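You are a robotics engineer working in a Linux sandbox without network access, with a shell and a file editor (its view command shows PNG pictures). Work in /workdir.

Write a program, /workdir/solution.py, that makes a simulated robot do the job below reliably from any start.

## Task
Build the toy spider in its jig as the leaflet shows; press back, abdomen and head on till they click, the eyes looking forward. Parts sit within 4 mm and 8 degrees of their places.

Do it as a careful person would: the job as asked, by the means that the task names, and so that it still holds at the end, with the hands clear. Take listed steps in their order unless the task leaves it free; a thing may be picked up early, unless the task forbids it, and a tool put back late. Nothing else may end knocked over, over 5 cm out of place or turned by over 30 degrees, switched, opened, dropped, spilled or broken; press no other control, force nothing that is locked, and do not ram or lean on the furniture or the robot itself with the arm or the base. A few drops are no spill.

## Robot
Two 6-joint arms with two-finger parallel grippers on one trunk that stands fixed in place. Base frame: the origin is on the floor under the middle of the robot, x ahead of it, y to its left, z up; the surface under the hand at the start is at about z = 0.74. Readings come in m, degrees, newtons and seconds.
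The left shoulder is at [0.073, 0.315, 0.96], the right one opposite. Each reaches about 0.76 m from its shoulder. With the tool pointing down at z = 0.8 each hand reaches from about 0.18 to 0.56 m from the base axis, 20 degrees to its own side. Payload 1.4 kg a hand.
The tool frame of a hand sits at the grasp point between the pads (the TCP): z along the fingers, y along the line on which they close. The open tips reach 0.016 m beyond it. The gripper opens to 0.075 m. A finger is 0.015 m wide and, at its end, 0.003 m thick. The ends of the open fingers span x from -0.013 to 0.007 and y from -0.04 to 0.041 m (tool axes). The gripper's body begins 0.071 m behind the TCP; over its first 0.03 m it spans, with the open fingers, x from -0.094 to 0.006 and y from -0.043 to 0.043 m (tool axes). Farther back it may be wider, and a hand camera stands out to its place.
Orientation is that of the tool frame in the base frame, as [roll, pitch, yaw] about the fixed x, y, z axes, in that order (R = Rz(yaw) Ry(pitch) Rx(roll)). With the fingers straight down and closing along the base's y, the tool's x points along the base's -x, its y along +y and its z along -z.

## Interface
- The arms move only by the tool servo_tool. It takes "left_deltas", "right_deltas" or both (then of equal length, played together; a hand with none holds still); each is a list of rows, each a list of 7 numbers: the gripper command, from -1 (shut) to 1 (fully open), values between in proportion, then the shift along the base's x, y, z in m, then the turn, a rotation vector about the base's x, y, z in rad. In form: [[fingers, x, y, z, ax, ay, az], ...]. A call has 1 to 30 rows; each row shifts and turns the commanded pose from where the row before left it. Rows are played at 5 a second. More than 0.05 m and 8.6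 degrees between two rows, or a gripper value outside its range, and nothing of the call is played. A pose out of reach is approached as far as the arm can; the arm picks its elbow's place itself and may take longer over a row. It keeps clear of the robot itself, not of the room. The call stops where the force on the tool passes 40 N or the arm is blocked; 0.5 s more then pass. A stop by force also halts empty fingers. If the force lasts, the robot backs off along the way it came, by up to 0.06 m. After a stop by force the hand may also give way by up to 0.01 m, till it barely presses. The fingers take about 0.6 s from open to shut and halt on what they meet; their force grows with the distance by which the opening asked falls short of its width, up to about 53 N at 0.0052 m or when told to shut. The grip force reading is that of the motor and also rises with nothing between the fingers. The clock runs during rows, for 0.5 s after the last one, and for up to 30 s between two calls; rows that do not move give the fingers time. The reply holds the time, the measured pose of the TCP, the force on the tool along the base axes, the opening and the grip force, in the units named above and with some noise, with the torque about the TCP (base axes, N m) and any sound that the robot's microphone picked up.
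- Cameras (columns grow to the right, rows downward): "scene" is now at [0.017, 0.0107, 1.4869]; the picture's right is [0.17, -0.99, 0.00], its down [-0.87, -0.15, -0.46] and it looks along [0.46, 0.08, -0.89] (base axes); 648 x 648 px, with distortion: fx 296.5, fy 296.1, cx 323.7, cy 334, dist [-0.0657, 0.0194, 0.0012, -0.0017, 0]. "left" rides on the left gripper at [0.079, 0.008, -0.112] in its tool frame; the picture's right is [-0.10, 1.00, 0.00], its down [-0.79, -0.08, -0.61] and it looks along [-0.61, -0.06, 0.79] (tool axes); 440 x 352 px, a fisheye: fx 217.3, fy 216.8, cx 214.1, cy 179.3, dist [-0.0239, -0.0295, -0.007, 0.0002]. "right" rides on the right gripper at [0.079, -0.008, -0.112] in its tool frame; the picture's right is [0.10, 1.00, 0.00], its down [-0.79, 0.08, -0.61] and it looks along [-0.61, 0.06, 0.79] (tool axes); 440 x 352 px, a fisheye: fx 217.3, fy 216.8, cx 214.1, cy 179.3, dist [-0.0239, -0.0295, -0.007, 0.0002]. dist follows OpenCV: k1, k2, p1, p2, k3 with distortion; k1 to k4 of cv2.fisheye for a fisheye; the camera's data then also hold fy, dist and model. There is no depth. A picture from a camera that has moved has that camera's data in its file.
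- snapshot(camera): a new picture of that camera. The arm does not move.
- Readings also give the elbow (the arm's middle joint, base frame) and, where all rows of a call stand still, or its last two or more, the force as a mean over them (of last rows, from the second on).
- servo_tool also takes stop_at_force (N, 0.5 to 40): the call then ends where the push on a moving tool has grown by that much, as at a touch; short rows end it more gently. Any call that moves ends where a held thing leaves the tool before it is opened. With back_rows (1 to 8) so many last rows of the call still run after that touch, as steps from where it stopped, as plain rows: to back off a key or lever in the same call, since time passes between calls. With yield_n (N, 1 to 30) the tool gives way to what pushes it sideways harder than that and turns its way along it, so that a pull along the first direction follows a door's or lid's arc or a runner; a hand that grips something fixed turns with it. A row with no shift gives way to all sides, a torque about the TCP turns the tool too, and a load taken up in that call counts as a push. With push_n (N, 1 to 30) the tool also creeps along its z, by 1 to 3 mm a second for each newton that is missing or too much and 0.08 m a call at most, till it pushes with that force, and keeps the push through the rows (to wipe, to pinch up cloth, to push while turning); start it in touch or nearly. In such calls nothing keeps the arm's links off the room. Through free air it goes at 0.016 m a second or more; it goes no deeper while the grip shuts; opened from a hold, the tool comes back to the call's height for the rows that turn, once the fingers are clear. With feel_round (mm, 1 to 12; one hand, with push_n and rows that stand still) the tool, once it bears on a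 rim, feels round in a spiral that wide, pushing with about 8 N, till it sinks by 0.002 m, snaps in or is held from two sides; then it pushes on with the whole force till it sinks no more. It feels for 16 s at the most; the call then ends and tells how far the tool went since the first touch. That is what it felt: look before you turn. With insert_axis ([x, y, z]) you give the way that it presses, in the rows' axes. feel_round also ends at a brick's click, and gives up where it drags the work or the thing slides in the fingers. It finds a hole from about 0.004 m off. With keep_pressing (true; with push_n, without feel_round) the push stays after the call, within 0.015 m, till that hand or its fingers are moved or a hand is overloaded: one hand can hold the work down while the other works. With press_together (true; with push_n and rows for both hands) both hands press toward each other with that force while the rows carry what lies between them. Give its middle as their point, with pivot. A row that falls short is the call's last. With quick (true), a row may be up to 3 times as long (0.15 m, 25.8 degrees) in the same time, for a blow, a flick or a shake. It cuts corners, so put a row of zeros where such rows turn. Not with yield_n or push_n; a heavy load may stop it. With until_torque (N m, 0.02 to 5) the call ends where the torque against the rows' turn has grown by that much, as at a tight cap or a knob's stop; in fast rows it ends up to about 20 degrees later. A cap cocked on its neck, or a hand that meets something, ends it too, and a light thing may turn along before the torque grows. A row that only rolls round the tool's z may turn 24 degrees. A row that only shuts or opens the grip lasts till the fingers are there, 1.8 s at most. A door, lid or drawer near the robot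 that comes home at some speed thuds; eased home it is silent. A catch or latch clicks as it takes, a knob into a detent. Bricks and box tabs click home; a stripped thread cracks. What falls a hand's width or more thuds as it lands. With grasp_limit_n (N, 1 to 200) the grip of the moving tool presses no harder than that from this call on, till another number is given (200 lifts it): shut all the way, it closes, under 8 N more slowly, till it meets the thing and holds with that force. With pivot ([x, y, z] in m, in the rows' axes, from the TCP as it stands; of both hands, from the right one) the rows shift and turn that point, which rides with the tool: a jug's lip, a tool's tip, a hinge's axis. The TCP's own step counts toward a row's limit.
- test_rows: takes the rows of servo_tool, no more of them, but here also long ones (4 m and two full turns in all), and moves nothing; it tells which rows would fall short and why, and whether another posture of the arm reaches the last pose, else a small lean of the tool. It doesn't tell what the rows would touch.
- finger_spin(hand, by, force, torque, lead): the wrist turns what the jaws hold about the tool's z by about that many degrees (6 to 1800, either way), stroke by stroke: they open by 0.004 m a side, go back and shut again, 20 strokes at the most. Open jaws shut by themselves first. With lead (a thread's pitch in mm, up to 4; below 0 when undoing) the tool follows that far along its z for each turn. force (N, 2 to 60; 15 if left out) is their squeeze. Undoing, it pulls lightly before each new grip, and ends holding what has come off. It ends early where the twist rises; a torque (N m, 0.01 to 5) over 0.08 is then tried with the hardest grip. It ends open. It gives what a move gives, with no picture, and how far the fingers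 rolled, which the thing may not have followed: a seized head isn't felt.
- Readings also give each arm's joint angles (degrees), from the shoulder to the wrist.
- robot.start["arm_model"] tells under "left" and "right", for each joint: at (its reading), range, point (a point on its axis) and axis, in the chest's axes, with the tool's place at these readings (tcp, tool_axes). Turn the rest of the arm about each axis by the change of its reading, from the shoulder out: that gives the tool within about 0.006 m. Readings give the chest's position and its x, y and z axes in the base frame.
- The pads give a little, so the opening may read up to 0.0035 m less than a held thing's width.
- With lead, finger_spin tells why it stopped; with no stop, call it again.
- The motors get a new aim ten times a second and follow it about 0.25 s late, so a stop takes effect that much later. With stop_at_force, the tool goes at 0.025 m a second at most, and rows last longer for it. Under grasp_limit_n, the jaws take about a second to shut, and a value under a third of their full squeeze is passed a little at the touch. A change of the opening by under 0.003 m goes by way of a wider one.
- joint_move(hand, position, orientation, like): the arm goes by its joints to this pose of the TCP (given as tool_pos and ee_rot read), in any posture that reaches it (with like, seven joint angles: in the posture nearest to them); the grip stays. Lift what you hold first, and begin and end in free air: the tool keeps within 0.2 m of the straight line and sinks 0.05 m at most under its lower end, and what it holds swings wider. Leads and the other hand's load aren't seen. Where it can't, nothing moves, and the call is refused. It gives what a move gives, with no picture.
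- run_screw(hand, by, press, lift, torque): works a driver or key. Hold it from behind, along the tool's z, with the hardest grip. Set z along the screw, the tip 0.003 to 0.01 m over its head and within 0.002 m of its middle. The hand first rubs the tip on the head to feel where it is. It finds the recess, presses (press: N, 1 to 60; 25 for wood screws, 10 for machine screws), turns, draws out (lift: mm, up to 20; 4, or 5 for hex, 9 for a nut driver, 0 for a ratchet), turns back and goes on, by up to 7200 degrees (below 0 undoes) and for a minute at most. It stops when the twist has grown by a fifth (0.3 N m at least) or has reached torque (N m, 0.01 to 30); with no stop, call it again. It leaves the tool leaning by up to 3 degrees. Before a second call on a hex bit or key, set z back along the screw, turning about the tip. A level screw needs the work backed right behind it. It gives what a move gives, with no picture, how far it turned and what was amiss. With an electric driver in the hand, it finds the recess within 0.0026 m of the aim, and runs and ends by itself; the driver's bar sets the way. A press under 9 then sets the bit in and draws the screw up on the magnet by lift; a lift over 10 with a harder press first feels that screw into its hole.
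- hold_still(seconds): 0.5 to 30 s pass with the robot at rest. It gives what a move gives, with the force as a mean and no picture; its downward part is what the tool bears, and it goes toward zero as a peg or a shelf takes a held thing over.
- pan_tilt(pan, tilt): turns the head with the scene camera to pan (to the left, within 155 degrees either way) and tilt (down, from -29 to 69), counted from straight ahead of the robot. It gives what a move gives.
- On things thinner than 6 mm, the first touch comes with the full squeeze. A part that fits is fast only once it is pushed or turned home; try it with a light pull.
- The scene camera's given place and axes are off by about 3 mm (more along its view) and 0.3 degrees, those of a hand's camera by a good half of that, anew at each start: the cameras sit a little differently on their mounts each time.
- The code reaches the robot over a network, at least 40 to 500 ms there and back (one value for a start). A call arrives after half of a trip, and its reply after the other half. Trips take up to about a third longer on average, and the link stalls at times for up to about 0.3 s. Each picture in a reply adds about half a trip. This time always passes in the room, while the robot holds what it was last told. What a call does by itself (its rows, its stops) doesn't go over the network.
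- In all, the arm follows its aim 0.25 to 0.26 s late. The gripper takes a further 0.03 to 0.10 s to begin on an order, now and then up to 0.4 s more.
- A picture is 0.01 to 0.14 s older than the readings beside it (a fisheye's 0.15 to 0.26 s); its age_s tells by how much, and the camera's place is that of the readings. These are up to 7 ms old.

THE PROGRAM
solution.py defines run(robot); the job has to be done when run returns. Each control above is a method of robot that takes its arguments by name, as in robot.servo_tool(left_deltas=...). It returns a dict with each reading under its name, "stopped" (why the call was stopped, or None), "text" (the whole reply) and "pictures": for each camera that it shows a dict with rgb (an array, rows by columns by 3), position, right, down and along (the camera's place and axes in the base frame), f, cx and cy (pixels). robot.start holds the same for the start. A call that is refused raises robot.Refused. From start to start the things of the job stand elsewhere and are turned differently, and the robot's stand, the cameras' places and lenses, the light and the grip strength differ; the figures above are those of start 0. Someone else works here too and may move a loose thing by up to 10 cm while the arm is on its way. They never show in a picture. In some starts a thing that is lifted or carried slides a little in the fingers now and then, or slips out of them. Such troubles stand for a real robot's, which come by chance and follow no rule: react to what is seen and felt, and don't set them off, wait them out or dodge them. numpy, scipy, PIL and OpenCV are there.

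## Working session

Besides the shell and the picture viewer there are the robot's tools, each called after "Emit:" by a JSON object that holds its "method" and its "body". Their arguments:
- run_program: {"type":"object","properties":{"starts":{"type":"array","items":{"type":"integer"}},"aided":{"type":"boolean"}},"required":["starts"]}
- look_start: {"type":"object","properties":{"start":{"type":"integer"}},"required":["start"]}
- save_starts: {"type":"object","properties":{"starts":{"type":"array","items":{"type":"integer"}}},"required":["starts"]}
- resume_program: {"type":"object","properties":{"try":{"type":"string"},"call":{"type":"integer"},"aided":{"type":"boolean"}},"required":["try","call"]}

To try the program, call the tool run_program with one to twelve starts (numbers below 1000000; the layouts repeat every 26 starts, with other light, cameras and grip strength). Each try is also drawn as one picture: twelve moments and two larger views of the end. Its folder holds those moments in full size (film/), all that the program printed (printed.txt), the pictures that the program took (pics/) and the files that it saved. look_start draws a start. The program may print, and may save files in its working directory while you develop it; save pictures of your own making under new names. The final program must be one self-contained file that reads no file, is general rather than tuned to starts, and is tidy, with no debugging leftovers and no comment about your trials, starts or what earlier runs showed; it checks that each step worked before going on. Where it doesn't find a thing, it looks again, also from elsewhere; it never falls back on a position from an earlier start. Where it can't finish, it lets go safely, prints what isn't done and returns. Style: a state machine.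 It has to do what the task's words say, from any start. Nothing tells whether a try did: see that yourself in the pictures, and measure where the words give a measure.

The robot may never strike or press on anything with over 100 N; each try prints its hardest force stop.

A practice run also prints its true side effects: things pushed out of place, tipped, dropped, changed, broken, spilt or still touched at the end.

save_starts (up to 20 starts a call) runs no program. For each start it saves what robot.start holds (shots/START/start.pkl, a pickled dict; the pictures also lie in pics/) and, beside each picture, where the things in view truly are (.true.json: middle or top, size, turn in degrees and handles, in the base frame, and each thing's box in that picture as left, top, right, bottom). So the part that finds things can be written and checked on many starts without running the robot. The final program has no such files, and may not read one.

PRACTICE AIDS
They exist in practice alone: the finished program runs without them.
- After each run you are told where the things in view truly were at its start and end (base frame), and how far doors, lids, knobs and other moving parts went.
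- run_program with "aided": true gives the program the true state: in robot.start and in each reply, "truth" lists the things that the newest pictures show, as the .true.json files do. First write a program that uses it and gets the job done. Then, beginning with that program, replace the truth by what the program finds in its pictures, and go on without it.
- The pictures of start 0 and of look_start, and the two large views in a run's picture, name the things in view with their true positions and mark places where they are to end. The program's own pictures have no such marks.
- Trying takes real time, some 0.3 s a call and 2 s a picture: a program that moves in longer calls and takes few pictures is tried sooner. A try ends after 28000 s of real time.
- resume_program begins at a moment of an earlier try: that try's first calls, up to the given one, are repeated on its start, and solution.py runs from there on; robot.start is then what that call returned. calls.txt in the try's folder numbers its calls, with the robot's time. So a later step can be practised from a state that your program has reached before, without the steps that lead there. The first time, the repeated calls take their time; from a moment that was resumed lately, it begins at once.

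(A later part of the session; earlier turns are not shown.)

```bash
cd /workdir && cat src/j_job.py
```

```text
# ---------------------------------------------------------------- the job

# Where to aim, try by try, from the place that the pictures give: mm along the line of sight and across it.
AIMS = [(0, 0), (-1, 0), (0, 0), (-2, 0), (1.5, 0), (-1, 1), (-1, -1), (-3, 0), (0.5, 1.5), (0.5, -1.5),
        (-2, 1.5), (-2, -1.5), (3, 0), (-4.5, 0)]
ROCKING = np.array([(3, 0), (7, 0), (3, 4), (-2, 0), (3, -4)]) * DEG        # toward a rack's middle, and across
TOUCH = 4.5         # newtons; more than the joints' friction shows on a slow descent
WORK_AREA = np.array([(-0.45, -0.4, -1), (0.1, 0.4, 1)])      # round the jig
MOST_TROUBLES, MOST_MOVES = 20, 50

State = enum.Enum("State", "CHOOSE SURVEY CALIBRATE SEARCH INSPECT FETCH PLAN APPROACH PICK LIFT CARRY AIM INSERT "
                           "PRESS SET_DOWN RELEASE RECOVER PUT_ASIDE LET_GO FINISH DONE")


def name_of(step):
    shape, place = step
    where = f"{'front' if place[0, 3] < 0 else 'rear'} {'right' if place[1, 3] > 0 else 'left'} " * shape.is_leg
    return f"the spider's {where}{shape.name}"


class Builder:
    """The state machine. Each state is a method of the same name, which returns the next state."""

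    def __init__(self, robot):
        self.robot, self.bench = robot, Bench()
        self.arms = [Arm(robot, name) for name in HANDS]
        self.unfetched, self.inspections = [BACK, ABDOMEN, HEAD], [BACK, None]
        self.arm, self.part, self.grasp, self.origin = self.arms[0], None, None, None
        self.base, self.place = None, None      # where the part is going: its place on the belly, or on the table
        self.tries, self.setbacks = 0, 0        # in the present move
        self.moves, self.troubles = 0, 0        # in the whole job

    def run(self):
        state = State.CHOOSE
        while state is not State.DONE and self.troubles < 2 * MOST_TROUBLES:
            note("STATE", state.name, f"t={self.arm.reply['t']:.0f}")  # dbg
            try:
                state = getattr(self, state.name.lower())()
            except (Trouble, self.robot.Refused) as trouble:
                print(f"In state {state.name}: {trouble}.")
                note("TROUBLE", trouble)  # dbg
                if getattr(trouble, "lost", None):
                    self.bench.lose(trouble.lost)
                if state in (State.APPROACH, State.PICK):
                    self.bench.awkward.append(self.part.pose @ self.grasp.pose)
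                self.setbacks, self.troubles, state = self.setbacks + 1, self.troubles + 1, State.RECOVER
        names = ", ".join(map(name_of, self.todo()))
        print(f"Not seen in place: {names}." if names else "The spider is built.")

    # ---- helpers

    def todo(self):
        """The leaflet's steps that are still open."""
        return [(shape, place) for shape, place in STEPS if self.bench.is_free(self.bench.belly, place)]

    def goals(self, shape, place):
        T = self.bench.belly.pose @ place
        return turned(T, shape) if shape.round else T[None]

    def use(self, arm):
        """Park every arm but this one."""
        for other in self.arms:
            if other is not arm:
                self.arm = other
                other.park()
        self.arm = arm or self.arm

    def overview(self):
        self.use(None)
        return Picture(self.robot.snapshot(camera="scene")["pictures"]["scene"])

    def begin(self, move, goals):
        self.use(move.arm)
        self.part, self.grasp, self.origin = move.part, move.grasp, move.part.pose
        self.base = self.bench.belly if any(np.allclose(move.goal, T) for T in goals) else None
        self.place = inv(self.base.pose) @ move.goal if self.base else move.goal
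        self.tries, self.setbacks, self.moves = 0, 0, self.moves + 1
        note("=====", move.part.shape.name, move.arm.name, bool(self.base), round(move.cost), move.grasp.width * 1000, tilt(-move.goal @ move.grasp.pose) / DEG)  # dbg
        return State.APPROACH

    def goal(self, height=0.0):
        """The pose that the part is to take, or one above it."""
        return shifted(self.base.pose @ self.place if self.base else self.place, UP * height)

    def tool_at(self, height):
        """The tool's pose for the present try, with the part so high above its goal.

        The aim is a little short where a touch would push the part away from the hand, as when the hand lies flat.
        """
        T = self.goal(height) @ inv(self.arm.in_hand)
        least = 1.2 if self.grasp.width < 0.01 or self.part.shape is HEAD else 0
        short = max(np.interp(tilt(-T) / DEG, (40, 60), (0, 2.2)), least)
        sight = unit((self.goal() - T @ self.arm.mount)[:3, 3] * (1, 1, 0))
        along, across = AIMS[self.tries]
        return shifted(T, ((along - short) * sight + across * np.cross(UP, sight)) * MM)

    def height(self):
        return (self.part.pose - self.goal())[2, 3]

    def has_room(self, T):
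        return Planner([self.arm], self.bench, self.part).room(T, self.arm.width) > -3 * MM

    def line_up(self, target, sight, within):
        """Come to rest at the tool pose that target() gives once sight() has corrected it."""
        arm = self.arm

        def miss():
            tip = apply(arm.in_hand, -UP * TAB * bool(arm.held and self.part.shape.is_leg))
            return norm((apply(target(), tip) - apply(arm.pose, tip)) * (1, 1, 0.4))

        for _ in range(4):
            arm.settle(target(), UP if arm.held else way_out(target()))
            if not sight():
                raise Trouble(f"the {self.part.shape.name} does not lie as was thought")
            note("miss", miss() / MM)  # dbg
            if miss() < 4 * MM:
                break
        for _ in range(3):
            if miss() > within:
                arm.settle(target(), UP if arm.held else way_out(target()))
        note("MISS", miss() / MM)  # dbg
        if miss() > 4 * MM:
            raise Trouble(f"the {arm.name} hand did not get where it should")

    def sight_part(self):
        """Find the part where it stands, and tell whether that is about as was thought."""
        picture, before = self.arm.look(), self.part.pose
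        for thing in filter(None, (self.part.base, self.part)):
            if not self.bench.sight(self.arm, picture, thing):
                raise Trouble(f"the {thing.shape.name} is not seen where it was", thing)
        change = difference(self.part.pose, before)
        unmoved = norm(change[:3]) < 0.012 and norm(change[3:]) < 12 * DEG
        return unmoved and self.has_room(self.part.pose @ self.grasp.pose)

    def sight_load(self):
        """Find the part in the fingers, and the jig if the part goes there. Tells whether the part was seen."""
        picture = self.arm.look()
        seen = self.bench.sight_held(self.arm, picture, self.grasp)
        if self.base and not self.bench.sight_jig(self.arm, picture):
            raise Trouble("the jig was not recognised")
        if not self.has_room(self.goal(0 if self.base else 5 * MM) @ inv(self.arm.in_hand)):
            raise Trouble(f"the {self.part.shape.name} has slid too far in the fingers")
        note("load", twist(inv(self.goal()) @ self.part.pose) / spread(1, 1), truth_of(self.part))  # dbg
        return seen

    def hunt(self, part, place):
        """Seek a part round a place, without taking the hand among the tall things beside the work."""
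        place = np.clip(place, *(self.bench.belly.heart + WORK_AREA))
        self.use(min(self.arms, key=lambda arm: norm(arm.kin.base - place)))
        return self.bench.hunt([self.arm.look_down_at(place, aside) for aside in (-0.04, 0.04)], part, place)

    def lower(self, poses):
        """Go down through some tool poses till the part bears on something, and tell whether it does."""
        for T in poses:
            self.arm.move(T, step=2 * MM, rest=2)
            note("down", self.arm.pose[2, 3] / MM, self.arm.push)  # dbg
            if self.arm.push > TOUCH:
                return True
        return False

    def try_again(self):
        self.tries = (self.tries + 1) % len(AIMS)
        if self.tries == 0:
            raise Trouble(f"the {self.part.shape.name} does not go into its place")
        self.arm.move(shifted(self.arm.pose, UP * max(8 * MM, TAB + 6 * MM - self.height())), rest=0)
        return State.AIM

    # ---- states: finding and planning

    def choose(self):
        bench, todo = self.bench, self.todo()
        if self.troubles > MOST_TROUBLES or self.moves > MOST_MOVES:
            print("Too much has gone wrong to go on.")
            return State.FINISH
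        if bench.missing:
            return State.SURVEY
        if any(arm.sighted_at is None for arm in self.arms):
            return State.CALIBRATE
        if bench.strays:
            return State.SEARCH
        if self.unfetched:
            return State.FETCH
        if (todo[0][0] if todo else None) in self.inspections:
            return State.INSPECT
        return State.PLAN if todo else State.FINISH

    def survey(self):
        """Find the whole kit, turning the head for another look while something is missing."""
        for glance in (None, (0, 58), (25, 55), (-25, 55), (0, 45)):
            if glance:
                self.robot.pan_tilt(pan=glance[0], tilt=glance[1])
            if self.bench.survey(self.overview()):
                return State.CHOOSE
        if self.bench.leave_to_search():
            return State.CHOOSE
        print("The jig or a rack of legs is not to be seen.")
        return State.FINISH

    def calibrate(self):
        """Let an arm find its camera's seat, and its own true pose by the jig."""
        arm = [arm for arm in self.arms if arm.sighted_at is None][-1]
        self.use(arm)
        arm.leaflet = self.bench.leaflet
        arm.find_mount()
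        for aside in (0, 0.05, -0.05):
            if self.bench.sight_jig(arm, arm.look_down_at(self.bench.belly.heart, aside)):
                return State.CHOOSE
        raise Trouble("the jig was not recognised")

    def search(self):
        """Look closely wherever a stray part may have got to, the likeliest places first."""
        bench, part = self.bench, self.bench.strays[0]
        others = [t for t in bench.things + [bench.leaflet] if t is not part]
        glimpses = [] if part.shape.is_leg else [t.heart for t in sweep(self.overview(), part.shape, others, 3, 12)]
        grid = sorted(bench.belly.heart + box((-0.2, 0.05), steps(0.4, 0.19), (0,)), key=lambda p: norm(p - part.heart))
        picked_at = apply(self.origin if part is self.part else part.pose, part.shape.heart)
        places = np.array([*glimpses[:1], part.heart, picked_at, *glimpses, *grid])
        for place in best_apart(-np.arange(len(places)), places, lambda a, b: norm((a - b)[:, :2]) < 0.06, 20):
            share = self.hunt(part, place)
            if share and (norm((part.heart - place)[:2]) < 0.06 or self.hunt(part, part.heart) or share > 0.85):
                bench.regain(part)
                return State.CHOOSE
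        print(f"The {part.shape.name} is not to be found.")
        return State.PLAN

    def inspect(self):
        """See that everything fitted is still in its place: before the back locks the legs in, and at the end."""
        bench, unseen = self.bench, self.bench.on(self.bench.belly)
        for arm, aside in itertools.product(sorted(self.arms, key=lambda arm: arm.parked), (0, 0.06, -0.06)):
            if unseen:
                self.use(arm)
                picture = arm.look_down_at(bench.belly.heart, aside)
                if bench.sight_jig(arm, picture):
                    unseen = [part for part in unseen if not bench.sight_fitted(picture, part)]
        for part in unseen:
            note("NOT SEEN", part.shape.name)  # dbg
            bench.lose(part)
        return State.CHOOSE if self.inspections.pop(0) else State.FINISH

    def fetch(self):
        """Bring a part nearer beforehand if the half-built spider would be in the way."""
        bench, shape = self.bench, self.unfetched[0]
        part, number = bench.of(shape)[0], [other for other, _ in STEPS].index(shape)
        goals = self.goals(*STEPS[number])
        built = [Thing(other, bench.belly.pose @ place) for other, place in STEPS[:number]]
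        if not Planner(self.arms, bench, part, built).move(part.pose, turned(goals[0], shape), most=HANDY):
            move = Planner(self.arms, bench, part).detour(goals)
            if move and norm((move.goal - part.pose)[:3, 3]) > 0.1:
                return self.begin(move, goals)
        self.unfetched.pop(0)
        return State.CHOOSE

    def plan(self):
        """Share out the parts of the next kind among their places, and begin with one that lies loose."""
        bench, todo = self.bench, self.todo()
        shape = todo[0][0]
        goals = [self.goals(*step) for step in todo if step[0] is shape]
        planners = [Planner(self.arms, bench, t) for t in bench.of(shape) if t.base is not bench.belly]
        moves = [[planner.fitting(planner.part.pose, poses) for planner in planners] for poses in goals]
        order = linear_sum_assignment([[move.cost if move else 300 for move in row] for row in moves])[1]
        pairs = [(planners[i], poses) for i, poses in zip(order, goals)]
        for planner, poses in sorted(pairs, key=lambda pair: pair[0].part.base is not None):
            move = planner.part not in bench.strays and planner.first_move(poses)
            if move:
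                return self.begin(move, poses)
        print(f"There is no {shape.name} that can be grasped.")
        return State.FINISH

    # ---- states: one move

    def approach(self):
        """Look at the part from above, and plan anew if it lies otherwise than was thought."""
        self.arm.travel(shifted(self.origin @ self.grasp.pose, UP * 0.03), self.grasp.opening_before)
        return State.PICK if self.sight_part() else State.CHOOSE

    def pick(self):
        arm, part, grasp = self.arm, self.part, self.grasp
        arm.in_hand, arm.clicked = inv(grasp.pose) @ pose(p=grasp.point), False
        back = way_out(part.pose @ grasp.pose) * 0.014
        self.line_up(lambda: shifted(part.pose @ grasp.pose, back), self.sight_part, 1.2 * MM)
        arm.move(part.pose @ grasp.pose)
        note("at grasp", twist(inv(part.pose @ grasp.pose) @ arm.pose) / spread(1, 1), arm.push)  # dbg
        arm.grip(0)
        note("closed", arm.width * 1000, arm.push)  # dbg
        if not -max(3.5 * MM, 0.1 * grasp.width) < arm.width - grasp.width < 2 * MM:
            raise Trouble(f"the fingers missed the {part.shape.name}")
        arm.held, arm.in_hand, arm.held_width = part, inv(arm.pose) @ part.pose, arm.width
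        return State.LIFT

    def lift(self):
        """A leg is leant toward the middle of its rack, and rocked if the light rack still hangs on its tab."""
        arm, part, rack = self.arm, self.part, self.part.base
        T, tab, part.base = arm.pose, part.pose[:3, 3] - UP * TAB / 2, None
        axis = unit(np.cross(UP, rack.heart - tab)) if rack else np.zeros(3)
        rocking = motions_about(tab, ROCKING @ (axis, np.cross(UP, axis))) @ T
        for way in ([shifted(rocking[0], UP * 2 * MM)], [shifted(R, UP * (TAB + 4 * MM)) for R in rocking]):
            arm.move(*way, shifted(rocking[0], UP * 0.022))
            picture = arm.look()
            seen = self.bench.sight_held(arm, picture, self.grasp)
            note("lifted", truth_of(part))  # dbg
            if not rack or self.bench.sight(arm, picture, rack):
                if not seen:
                    raise Trouble(f"the {part.shape.name} is not seen in the fingers")
                mishap(self)  # dbg
                return State.CARRY
        print("The rack is not seen to stay on the table.")
        self.bench.awkward.append(T)
        return State.LET_GO

    def carry(self):
        self.arm.travel(self.tool_at(0))
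        if not self.sight_load():
            raise Trouble(f"the {self.part.shape.name} is not seen in the fingers")
        return State.AIM if self.base else State.SET_DOWN

    def aim(self):
        self.line_up(lambda: self.tool_at(TAB + 4 * MM), self.sight_load, 0.8 * MM)
        return State.INSERT if self.part.shape.is_leg else State.PRESS

    def insert(self):
        """Feel for the socket, then slide the leg home."""
        arm = self.arm
        arm.move(self.tool_at(TAB - 6 * MM), step=2 * MM, rest=2)
        note("PECK", self.tries, self.height() / MM, arm.push)  # dbg
        if arm.push < TOUCH and self.height() > TAB - 2.5 * MM:
            arm.move(self.tool_at(TAB - 8.5 * MM), step=2 * MM, rest=2)
            note("deeper", self.height() / MM, arm.push)  # dbg
        if arm.push < TOUCH:
            arm.move(self.tool_at(-1 * MM), step=2 * MM, rest=2)
            note("home", self.height() / MM, arm.push)  # dbg
        self.sight_load()
        if self.height() > TAB - 3 * MM:
            return self.try_again()
        if self.height() > 2 * MM:
            arm.move(self.goal(-2 * MM) @ inv(arm.in_hand), step=2 * MM, rest=2)
            note("again", self.height() / MM, arm.push)  # dbg
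            self.sight_load()
        return State.RELEASE if self.height() < 5 * MM else self.try_again()

    def press(self):
        """Push the part on to its peg till it is heard to click."""
        arm = self.arm
        for height in np.arange(3, -14, -3) * MM:
            arm.move(self.tool_at(height), step=1.6 * MM, rest=2)
            note("PRESS", self.tries, height / MM, self.height() / MM, arm.push)  # dbg
            if arm.clicked:
                return State.RELEASE
            if arm.push > (9 if self.height() > 4 * MM else 20):
                break
        arm.move(arm.pose)
        return State.RELEASE if arm.clicked else self.try_again()

    def set_down(self):
        self.arm.settle(self.tool_at(12 * MM))
        if not self.lower(self.tool_at(height * MM) for height in np.arange(5, -16, -2.5)):
            raise Trouble(f"the {self.part.shape.name} did not come down on the table")
        return State.RELEASE

    def release(self):
        """Ease off, let go, and see that the part stays in its place."""
        arm, part, bench = self.arm, self.part, self.bench
        arm.held = None
        if self.base:
            part.seat(self.base, self.place)
        else:
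            part.pose = self.place
        if arm.push > TOUCH:
            arm.move(arm.pose, rest=0)
        arm.withdraw(self.grasp.opening_after)
        if self.base:
            picture = arm.look()
            if bench.sight_jig(arm, picture) and not bench.sight_fitted(picture, part) and not arm.clicked:
                raise Trouble(f"the {part.shape.name} is not seen in its place", part)
        elif part.shape.is_leg or tilt(self.origin) > DEG:
            bench.lose(part)        # it may have settled otherwise than it was laid
        return State.CHOOSE

    # ---- states: after a trouble, and the end

    def recover(self):
        """Get the hand clear. A part that is still held gets a second try, then it is put down."""
        arm = self.arm
        if not arm.held:
            arm.withdraw(max(arm.opening, self.grasp.opening_before if self.grasp else 0))
            return State.CHOOSE
        if arm.clicked:
            return State.RELEASE
        if self.setbacks > 3:
            return State.LET_GO
        arm.move(shifted(arm.pose, UP * 0.02))
        return State.CARRY if self.setbacks == 1 and self.troubles <= MOST_TROUBLES else State.PUT_ASIDE

    def put_aside(self):
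        """Take the part to a free place on the table, to be grasped anew there."""
        self.bench.awkward.append(self.goal() @ self.grasp.pose)
        self.base, self.tries = None, 0
        self.place = Planner([self.arm], self.bench, self.part).aside(self.grasp)
        return State.LET_GO if self.place is None else State.CARRY

    def let_go(self):
        """The last resort: lower the part straight down till it bears on something."""
        arm, part = self.arm, self.part
        T, gap = arm.pose, apply(part.pose, part.shape.cloud)[:, 2].min() - TABLE_Z
        arm.held = None
        self.bench.lose(part)
        self.lower(shifted(T, -UP * depth) for depth in np.arange(3 * MM, gap + 0.01, 3 * MM))
        return State.RECOVER

    def finish(self):
        self.use(None)
        self.robot.snapshot(camera="scene")  # dbg
        return State.DONE


def run(robot):
    Builder(robot).run()
```

```bash
cd /workdir && grep -n -E "TROUBLE|=====|STATE (SEARCH|LET_GO)|hunt|DROP|mishap" runs/025_start7/notes.txt | head -70
```

```text
22:c31 p10 STATE SEARCH t=61
26:c42 p13 hunt [(1.89, 0.94, 2, 4), (1.88, 0.94, 2, 4), (1.88, 0.94, 2, 4), (1.87, 0.93, 2, 4), (1.68, 0.82, 51, 5)]
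30:c44 p13 ===== back left False 44 56.00 55.00
58:c61 p17 ===== back left True 6 56.00 15.00
73:c73 p20 DROP back [445.2  55.9 836.5]
74:c73 p20 TROUBLE drop back
77:c74 p20 STATE SEARCH t=166
81:c85 p23 hunt [(0.78, 0.64, 6, 16), (0.78, 0.64, 6, 16), (0.76, 0.62, 7, 17), (0.75, 0.61, 8, 17), (0.67, 0.51, 36, 8)]
85:c85 p23 ===== back left True 5 56.00 15.00
165:c134 p34 TROUBLE the left hand did not get where it should
176:c140 p36 TROUBLE the back does not lie as was thought
185:c146 p37 TROUBLE the left arm met something
194:c152 p38 TROUBLE the left arm met something
196:c152 p38 STATE LET_GO t=339
200:c155 p38 STATE SEARCH t=345
204:c167 p41 hunt [(0.98, 0.85, 174, 4), (0.9, 0.77, 164, 2), (0.84, 0.68, 64, 6), (0.83, 0.67, 64, 6), (0.79, 0.68, 6, 17)]
208:c169 p41 ===== back right False 6 56.00 15.00
236:c194 p45 STATE SEARCH t=457
240:c207 p48 hunt [(0.84, 0.63, 156, 1), (0.79, 0.62, 4, 15), (0.78, 0.63, 5, 17), (0.76, 0.58, 146, 2), (0.76, 0.61, 7, 18)]
244:c209 p48 ===== back right False 6 56.00 15.00
247:c213 p49 TROUBLE the back is not seen where it was
250:c214 p49 STATE SEARCH t=517
254:c227 p52 hunt [(0.82, 0.63, 160, 2), (0.76, 0.59, 4, 16), (0.75, 0.6, 6, 18), (0.75, 0.59, 8, 18), (0.74, 0.55, 143, 2)]
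258:c229 p52 ===== back right False 16 56.00 49.90
261:c232 p53 TROUBLE the back is not seen where it was
264:c233 p53 STATE SEARCH t=588
268:c245 p56 hunt [(0.76, 0.6, 6, 17), (0.76, 0.6, 6, 17), (0.72, 0.55, 3, 15), (0.71, 0.56, 67, 4), (0.66, 0.51, 12, 18)]
272:c245 p56 ===== back left True 8 56.00 15.00
309:c267 p63 TROUBLE the left arm met something
330:c278 p66 TROUBLE the left hand did not get where it should
339:c284 p67 TROUBLE the left arm met something
348:c290 p68 TROUBLE the left arm met something
350:c290 p68 STATE LET_GO t=708
354:c293 p68 STATE SEARCH t=713
358:c305 p71 hunt [(0.82, 0.67, 6, 18), (0.81, 0.67, 5, 18), (0.79, 0.65, 7, 18), (0.78, 0.63, 4, 16), (0.75, 0.61, 7, 18)]
362:c305 p71 ===== back left True 9 56.00 15.01
368:c310 p73 TROUBLE the back is not seen where it was
371:c312 p73 STATE SEARCH t=757
375:c324 p76 hunt [(0.84, 0.7, 3, 16), (0.84, 0.69, 3, 16), (0.81, 0.68, 5, 17), (0.8, 0.67, 5, 16), (0.76, 0.59, 143, 7)]
379:c324 p76 ===== back left True 8 56.00 15.00
420:c350 p84 TROUBLE the left hand did not get where it should
476:c383 p91 TROUBLE the back does not lie as was thought
482:c387 p92 TROUBLE the back is not seen in the fingers
494:c396 p93 ===== back left True 12 56.00 25.00
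499:c400 p94 ===== back left True 10 56.00 15.00
505:c405 p96 TROUBLE the back is not seen where it was
508:c407 p96 STATE SEARCH t=954
512:c419 p99 hunt [(1.05, 0.89, 180, 3), (1.05, 0.88, 180, 3), (1.04, 0.89, 179, 3), (0.87, 0.72, 0, 9), (0.86, 0.71, 2, 10)]
516:c421 p99 ===== back right False 8 56.00 15.00
533:c434 p102 TROUBLE the back slipped out of the fingers
536:c435 p102 STATE SEARCH t=1049
540:c447 p105 hunt [(1.2, 0.91, 1, 6), (1.2, 0.91, 1, 6), (1.2, 0.91, 1, 6), (1.2, 0.91, 1, 6), (1.01, 0.71, 178, 19)]
544:c449 p105 ===== back right True 17 56.00 40.00
730:c574 p123 TROUBLE the back does not go into its place
940:c722 p139 TROUBLE the back does not go into its place
955:c736 p140 ===== back left True 7 56.00 15.00
1136:c853 p159 TROUBLE the back does not go into its place
1304:c962 p174 TROUBLE the back does not go into its place
```

```bash
cd /workdir && cat src/i_bench.py
```

```text
# ---------------------------------------------------------------- what stands on the table

STANDING = spread((6, 6, 0.3), (0.2, 0.2, 4))
LYING = spread((6, 6, 0.3), 4)
IN_JIG = spread((0.7, 0.7, 0.05), (0.05, 0.05, 0.7))
IN_PLACE = spread(1.0, 2.5)
EYE_SPOTS = np.vstack(eyes([(4.0, 18.2)])) * MM


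def without_spin(doubt, blank):
    """The turn about its own axis can't be seen of a thing that shows no marks."""
    return doubt * (1, 1, 1, 1, 1, 1e-3 if blank else 1)


class Bench:
    """The things on the table as last seen."""

    def __init__(self):
        self.things, self.belly, self.jig, self.leaflet = [], None, None, None
        self.strays = []        # parts to be sought from close by; what is `missing` is sought from above
        self.awkward = []       # the tool poses at which something did not work
        fillings = [list(zip((SHORT_LEG, SHORT_LEG, LONG_LEG, LONG_LEG), SLOTS[::order])) for order in (1, -1)]
        self.missing = [(RACK, fillings)] * 2 + [(shape, [[]]) for shape in (ABDOMEN, BACK, HEAD)]

    def of(self, shape):
        return [t for t in self.things if t.shape is shape]

    def on(self, base):
        return [t for t in self.things if t.base is base]

    def is_free(self, base, place):
        return all(norm((t.place - place)[:3, 3]) > MM for t in self.on(base))

    def near(self, point, radius=0.22):
        return [t for t in self.things if norm(t.heart - point) < radius]

    def cloud(self, without=None, to_come=()):
        return np.vstack([apply(t.pose, t.shape.cloud) for t in (*self.things, *to_come) if t is not without])

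    def put(self, thing, T):
        """Give a thing a pose, and take along what sits on it."""
        thing.pose = T
        for part in self.on(thing):
            part.seat(thing, part.place)

    def best_group(self, picture, groups, least):
        """Add whichever group of things suits the picture best, if it suits well enough."""
        scores = [snap_to(picture, g, self.near(g[0].heart), slides(g[0].heart, 6, 2, 4, 2), 1.0) for g in groups]
        note("found", groups and groups[0][0].shape.name, np.sort(scores)[::-1][:4] * 100)  # dbg
        if max(scores, default=0) < least:
            return None
        self.things += groups[np.argmax(scores)]
        return groups[np.argmax(scores)]

    def survey(self, picture):
        """Seek whatever is still missing in a picture of the whole table, and tell whether all is there."""
        if not self.belly:
            groups = [[t, Thing(JIG, t.pose)] for t in sweep(picture, BELLY, [], 5, 6, 8) if t.pose[0, 0] > 0]
            if not self.best_group(picture, groups, 0.4):
                return False
            self.belly, self.jig = self.things
            self.leaflet = Thing(LEAFLET, shifted(self.jig.pose, EX * 0.21))
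            turns, shifts = np.outer(steps(12, 2) * DEG, UP), box(steps(0.09, 0.006), steps(0.2, 0.008), (0,))
            snap_to(picture, [self.leaflet], [], motions_about(self.leaflet.heart, turns, shifts), 2)
        wanted, self.missing = self.missing, []
        for shape, fillings in wanted:
            found = sweep(picture, shape, self.things + [self.leaflet], *((7, 6, 4) if shape is RACK else (3, 12, 8)))
            groups = [self.filled(Thing(shape, t.pose @ upright((0, 0, 0), turn)), filling)
                      for t in found for turn in (0, np.pi) for filling in fillings]
            if not self.best_group(picture, groups, 0.3):
                self.missing.append((shape, fillings))
        if not self.missing and not self.of(TWINE):     # no part of the kit, but it would roll away at a touch
            found = sweep(picture, TWINE, self.things + [self.leaflet], 5, 12, 8)
            beside_kit = [[t] for t in found if 0.04 < norm((self.cloud() - t.heart)[:, :2]).min() < 0.2]
            self.best_group(picture, beside_kit, 0.55)
        return not self.missing

    def leave_to_search(self):
        """Have the parts that don't show from above sought from close by, unless the jig or a rack is missing."""
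        if not self.belly or any(shape is RACK for shape, _ in self.missing):
            return False
        parts = [Thing(shape, shifted(self.jig.pose, -EX * 0.2)) for shape, _ in self.missing]
        self.things, self.strays, self.missing = self.things + parts, self.strays + parts, []
        return True

    @staticmethod
    def filled(base, filling):
        legs = [Thing(shape, None) for shape, _ in filling]
        for leg, (_, slot) in zip(legs, filling):
            leg.seat(base, slot)
        return [base] + legs

    def lose(self, thing):
        """Have a part sought anew, or a rack with whatever stands in it."""
        if thing.shape is RACK:
            self.missing.append((RACK, [[(leg.shape, leg.place) for leg in self.on(thing)]]))
            self.things = [t for t in self.things if thing not in (t, t.base)]
        elif thing not in self.strays:
            thing.base = None
            self.strays.append(thing)

    def free_seats(self, part):
        """The places in racks and on the belly where a part could sit."""
        seats = [(rack, slot) for rack in self.of(RACK) for slot in SLOTS if part.shape.is_leg]
        seats += [(self.belly, place) for shape, place in STEPS if shape is part.shape]
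        return [(base, place) for base, place in seats if self.is_free(base, place)]

    def seat_at(self, part, T):
        """The free seat in which a part at this pose would sit, or None."""
        for base, place in self.free_seats(part):
            off = difference(T, base.pose @ place)
            if norm(off[:3]) < 7 * MM and (norm(off[3:]) if part.shape.is_leg else tilt(T)) < 10 * DEG:
                return base, place
        return None

    def regain(self, part):
        """Take back a stray that was found; a leg may have come to stand in a slot or a socket."""
        self.strays.remove(part)
        seat = self.seat_at(part, part.pose)
        if seat and part.shape.is_leg:
            part.seat(*seat)

    def sight_jig(self, arm, picture):
        """Correct the arm's pose by the jig, and find the belly in it. Tells whether they were recognised."""
        first = arm.sighted_at is None
        eye, scene = picture.pose[:3, 3], [t for t in self.near(self.belly.heart) if t is not arm.held]
        if arm.held:
            picture.hidden_by.append((arm.held.shape.solid, picture.pivot @ arm.in_hand))
        swings = steps(9 if first else 3, 0.6) * DEG
        turns = box(swings, swings, steps(4 * first, 2) * DEG) @ facing(unit(self.belly.heart - eye)).T
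        motions = motions_about(eye, turns)
        picture.pose = inv(motions[rate(picture, [self.belly, self.jig], scene, motions).argmax()]) @ picture.pose
        self.belly.pose = self.jig.pose
        adjust({picture: spread(8, 4)}, {self.jig: FIXED, self.belly: FIXED}, scene, (6, 4) if first else (4,))
        shares = adjust({picture: spread(3, 1.5)}, {self.jig: FIXED, self.belly: IN_JIG}, scene, (2.5, 1.5))
        T = picture.pose @ inv(arm.mount)
        note("jig", *shares.values(), difference(T, arm.pose) / spread(1, 1), "belly", difference(self.belly.pose, self.jig.pose)[[0, 1, 5]] / (MM, MM, DEG))  # dbg
        recognised = 2 * shares[self.jig] + shares[self.belly] > 1.5
        if recognised:
            arm.correct(T)
        return recognised

    def sight(self, arm, picture, thing):
        """Find a thing near where it was last seen, and correct the arm's pose by it. Tells whether it is there."""
        scene, legs, before = self.near(thing.heart), self.on(thing), thing.pose
        rack, standing = thing.shape is RACK, tilt(before) < 0.1 * DEG
        if thing.base:
            share = adjust({picture: spread(0.5, 0.2)}, {thing.base: FIXED, thing: IN_PLACE}, scene, (4, 2, 1.5))[thing]
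        else:
            span, turn = 22 if rack else 36, 6 if rack or thing.shape.is_leg else 0
            snap_to(picture, [thing] + legs, scene, slides(thing.heart, span, 2, turn, 2))
            blank = not self.find_eyes(picture, thing) if standing and thing.shape is HEAD else thing.shape.round
            thing.pivot = pose(thing.pose[:3, :3].T, thing.shape.heart)
            doubt = LYING if thing.shape.is_leg and not standing else without_spin(STANDING, blank)
            camera_doubt = spread(2.5, 1) if rack else spread(1, 0.3)
            share = adjust({picture: camera_doubt}, {thing: doubt}, scene, (5, 3, 1.5))[thing]
            if standing:
                thing.pose = levelled(thing.pose, before[2, 3])
        T, there = picture.pose @ inv(arm.mount), share > (0.6 if rack else 0.45)
        note("loose", share, thing.shape.name, difference(T, arm.pose) / spread(1, 1), "part", difference(thing.pose, before) / spread(1, 1), truth_of(thing))  # dbg
        if there:
            arm.correct(T)
        self.put(thing, thing.pose if there else before)
        return there

    def align(self, pictures, scene):
        """Correct some neighbouring cameras, which err alike, by whatever shows of the jig and the racks."""
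        marks = [t for t in scene if t.shape in FIRM]
        turns = box(*[steps(4, 0.8) * DEG] * 3)
        motions = motions_about(np.mean([picture.pose[:3, 3] for picture in pictures], 0), turns)
        scores = -norm(turns) / DEG
        for picture, mark in itertools.product(pictures, marks):
            outline = outline_of(picture, mark, scene, 80)
            scores += len(outline) * outline.scores(inv(picture.pose) @ motions @ mark.pose, 2.5)
        note("align", turns[scores.argmax()] / DEG, scores.max())  # dbg
        for picture in pictures:
            picture.pose = inv(motions[scores.argmax()]) @ picture.pose
        doubts = {t: spread((3, 3, 0.1), (0.1, 0.1, 1.5)) if t.shape is RACK else FIXED for t in marks}
        before = {rack: rack.pose for rack in marks if rack.shape is RACK}
        shares = adjust({picture: spread(2, 0.7) for picture in pictures}, doubts, scene, (5, 3, 1.5))
        for rack, T in before.items():
            self.put(rack, levelled(rack.pose, TABLE_Z) if shares[rack] > 0.6 else T)

    def hunt(self, pictures, part, around):
        """Find a part that may lie any way up in some close pictures. Returns the share of it that shows, or 0."""
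        scene = [t for t in self.near(around, 0.35) if t is not part]
        self.align(pictures, scene)
        cameras, found = [picture.pose for picture in pictures], []
        hunt = Hunt(pictures, part.shape, scene + [self.leaflet], around)
        seated = [base.pose @ place for base, place in self.free_seats(part)]
        for T in hunt.poses() + [T for T in seated if norm(T[:3, 3] - around) < 0.22]:
            guess = Thing(part.shape, T)
            doubt = without_spin(spread(4, 10), part.shape.round)
            share = adjust({p: spread(0.5, 0.2) for p in pictures}, {guess: doubt}, scene, (4, 2.5, 1.5, 1))[guess]
            unrest = 0 if self.seat_at(part, guess.pose) else hunt.ground.unrest(apply(guess.pose, part.shape.cloud))
            share -= np.interp(unrest / MM, (3, 12), (0, 0.25))
            score = share
            if part.shape is HEAD:      # so nearly a ball that only an exact fit tells which way is up
                score += adjust({p: FIXED for p in pictures}, {guess: doubt}, scene, (0.5,))[guess]
            found.append((score + hunt.suits(guess.pose[None, :3, :3], guess.heart[None], 0)[0] / 2, share, guess))
            guess.unrest = unrest  # dbg
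            for picture, camera in zip(pictures, cameras):
                picture.pose = camera
        note("hunt", [(round(float(a), 2), round(float(b), 2), round(tilt(g.pose) / DEG), round(g.unrest / MM)) for a, b, g in sorted(found, key=lambda item: -item[0])[:5]])  # dbg
        _, share, guess = max(found, key=lambda item: item[0], default=(0, 0, None))
        if share < (0.5 if part.shape.colour == ORANGE else 0.6):      # orange hardly stands out from wood
            return 0
        T = guess.pose
        if not part.shape.is_leg and tilt(T) < (25 if part.shape is HEAD else 8) * DEG:
            T = upright(guess.heart - part.shape.heart, heading(T[:, 0]))
        gap = hunt.ground.gap(apply(T, part.shape.cloud))
        part.pose = shifted(T, -UP * gap * (abs(gap) < 6 * MM))
        note("FOUND", tilt(part.pose) / DEG, (part.pose[2, 3] - T[2, 3]) / MM, truth_of(part))  # dbg
        return share

    @staticmethod
    def find_eyes(picture, head):
        """Turn the head till its eyes cover what is not green on it, and tell whether they show."""
        T = inv(picture.pose) @ head.pose
        redness = picture.tints(0.7)[..., 1]
        green = np.median(picture.sample(redness, picture.project(apply(T, ball(10) * MM + HEAD.heart))))
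        turns, scores = steps(180, 5) * DEG, []
        for turn in turns:
            spots = apply(T @ upright((0, 0, 0), turn), EYE_SPOTS)
            shown = np.maximum(-(unit(spots - apply(T, HEAD.heart)) * unit(spots)).sum(1), 0)
            white = np.clip((picture.sample(redness, picture.project(spots)) - green) / 0.25 - 1, -1, 1)
            scores.append(np.mean(shown * white) - 0.04 * min(abs(turn), 1))
        note("eyes", turns[np.argmax(scores)] / DEG, max(scores))  # dbg
        head.pose = head.pose @ upright((0, 0, 0), turns[np.argmax(scores)])
        return max(scores) > 0.17

    def sight_held(self, arm, picture, grasp):
        """Find how the part lies in the fingers, where it may have slid, and tell whether it is seen there."""
        part, scene = arm.held, self.near(arm.held.heart)
        part.pivot = pose(grasp.pose[:3, :3], grasp.point)
        before = shifted(part.pose, -arm.pose[:3, 1] * apply(arm.in_hand, grasp.point)[1])
        doubt = spread((1.0, 0.3, 1.0), 2.5 if part.shape.is_leg else (1, 2, 1))
        along, found = steps(14, 2) * MM, []
        slid = motions_about(apply(before, grasp.point), np.outer(steps(21, 3) * DEG, arm.pose[:3, 1]),
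                             box(along, (0,), along) @ arm.pose[:3, :3].T)
        for motions in (np.eye(4)[None], slid):
            if max(found, default=(0,))[0] < 0.7:
                part.pose = before
                snap_to(picture, [part], scene, motions)
                share = adjust({picture: FIXED}, {part: doubt}, scene, (5, 3, 1.5))[part]
                found.append((share - 0.12 * len(found), len(found), part.pose))
        share, _, T = max(found)
        note("held", share, twist(inv(arm.pose) @ T @ grasp.pose) / spread(1, 1), arm.width * 1000)  # dbg
        if _: note("SLID", found[0][0], share)  # dbg
        part.pose = T if share > 0.3 else before
        arm.in_hand = inv(arm.pose) @ part.pose
        return share > 0.3

    def sight_fitted(self, picture, part):
        """Tell whether a part sits in its place on the belly; along the line of sight that shows less well."""
        guess = Thing(part.shape, None)
        guess.seat(self.belly, part.place)
        home, scene = guess.pose, [t for t in self.near(guess.heart) if t is not part]
        doubt = without_spin(spread((0.7, 0.7, 3), 2.5), part.shape.round)
        share = adjust({picture: FIXED}, {guess: doubt}, scene, (5, 3, 1.5))[guess]
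        off, sight = difference(guess.pose, home), unit((home - picture.pose)[:3, 3])
        note("FITTED", part.shape.name, share, off / spread(1, 1), truth_of(guess))  # dbg
        return share > 0.35 and norm(off[:3] - 0.55 * sight * (off[:3] @ sight)) < 3 * MM and norm(off[3:]) < 7 * DEG
```

```bash
cd /workdir && sed -n 70,110p runs/025_start7/notes.txt && cat t23.py && ls runs/025_start7 | head -20
```

```text
c72 p20 held 0.90 [ 0.4  0.2 -0.3 -0.3 -1.1 -0.1] 53.70
c72 p20 lifted TRUE d[ 2.2  8.7 -0.3] z0.77 dyaw -163 tilt 0
c72 p20 STATE CARRY t=162
c73 p20 DROP back [445.2  55.9 836.5]
c73 p20 TROUBLE drop back
c73 p20 STATE RECOVER t=164
c74 p20 STATE CHOOSE t=166
c74 p20 STATE SEARCH t=166
c80 p21 settle [-0.5  1.  -1.3  0.  -0.  -0. ] 1.40
c84 p22 settle [ 0.8 -2.1 -0.2 -0.   0.1 -0.3] 1.00
c85 p23 align [ 0.   0.  -0.8] 223.94
c85 p23 hunt [(0.78, 0.64, 6, 16), (0.78, 0.64, 6, 16), (0.76, 0.62, 7, 17), (0.75, 0.61, 8, 17), (0.67, 0.51, 36, 8)]
c85 p23 FOUND 0.00 0.00 TRUE d[  2.    4.5 -15.8] z0.752 dyaw 56 tilt 180
c85 p23 STATE CHOOSE t=191
c85 p23 STATE PLAN t=191
c85 p23 ===== back left True 5 56.00 15.00
c85 p23 STATE APPROACH t=191
c88 p24 loose 0.86 back [-0.   0.   1.1 -0.1 -0.1 -0. ] part [ 2.2 -5.9  0.   0.   0.   0. ] TRUE d[ -0.2  10.4 -15.8] z0.752 dyaw 56 tilt 180
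c88 p24 STATE PICK t=200
c89 p24 settle [-0.9 -0.1 -1.1  0.1  0.1  0. ] 2.20
c90 p25 loose 0.53 back [-0.1  0.1  2.4 -0.2 -0.2  0. ] part [-0.6  0.7  0.   0.   0.   0. ] TRUE d[  0.4   9.7 -15.8] z0.752 dyaw 56 tilt 180
c90 p25 miss 2.12
c91 p25 settle [-0.1 -1.3  0.6  0.  -0.1 -0.2] 0.90
c92 p25 settle [ 0.3  0.9 -0.3  0.2  0.1  0. ] 1.40
c92 p25 MISS 1.03
c93 p25 at grasp [-0.1 -0.3  0.   0.1 -0.2  0. ] 1.80
c94 p25 closed 54.40 1.73
c94 p25 STATE LIFT t=214
c96 p26 held 0.81 [-0.1 -0.   0.6 -0.7  3.7  0.2] 54.40
c96 p26 lifted TRUE d[  0.9  11.3 -14.4] z0.771 dyaw 56 tilt 180
c96 p26 STATE CARRY t=216
c99 p27 held 0.69 [-0.1 -0.1  0.9 -0.5  3.9  0.1] 54.40
c99 p27 jig 0.95 0.92 [-2.2  3.3 -1.1  0.2  0.6  0.3] belly [ 0.3 -0.3  0.1]
c99 p27 load [ 0.6  4.5 53.9  0.1  1.   0.1] TRUE d[  0.5   5.9 -10.9] z0.824 dyaw 57 tilt 176
c99 p27 STATE AIM t=220
c100 p27 settle [-1.5  0.3 -3.8  0.1  0.  -0.1] 7.60
c101 p28 held 0.67 [-0.5 -0.2  0.9 -0.5  5.   0.1] 54.40
c101 p28 jig 0.94 0.88 [ 0.7 -1.6  0.7 -0.   0.1 -0.4] belly [ 0.3 -0.3  0.1]
c101 p28 load [ 1.1 -2.7 19.6  0.5  0.9 -0.3] TRUE d[  0.5   6.5 -10.6] z0.79 dyaw 56 tilt 175
c101 p28 miss 3.47
c102 p28 settle [-0.6 -0.6 -3.8  0.2 -0.  -0. ] 12.80
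from sights import *
ims=[]
for a in sys.argv[1:]:
    run,s,pn=map(int,a.split(':'))
    for r,b,arm,ps,t in cases(run,s,lambda r:r['k']=='hunt' and r['p']==pn):
        b.hunt(ps,t,r['rest'][0]);print(a,*[say(n) for n in N[1:]])
        for p in ps:
            ims.append(overlay(p,[],[],6,t.heart,60))
grid(ims,4)
calls.txt
film
film.png
log.pkl
notes.txt
pics
printed.txt
sights.pkl
solution.py
traces.pkl
```

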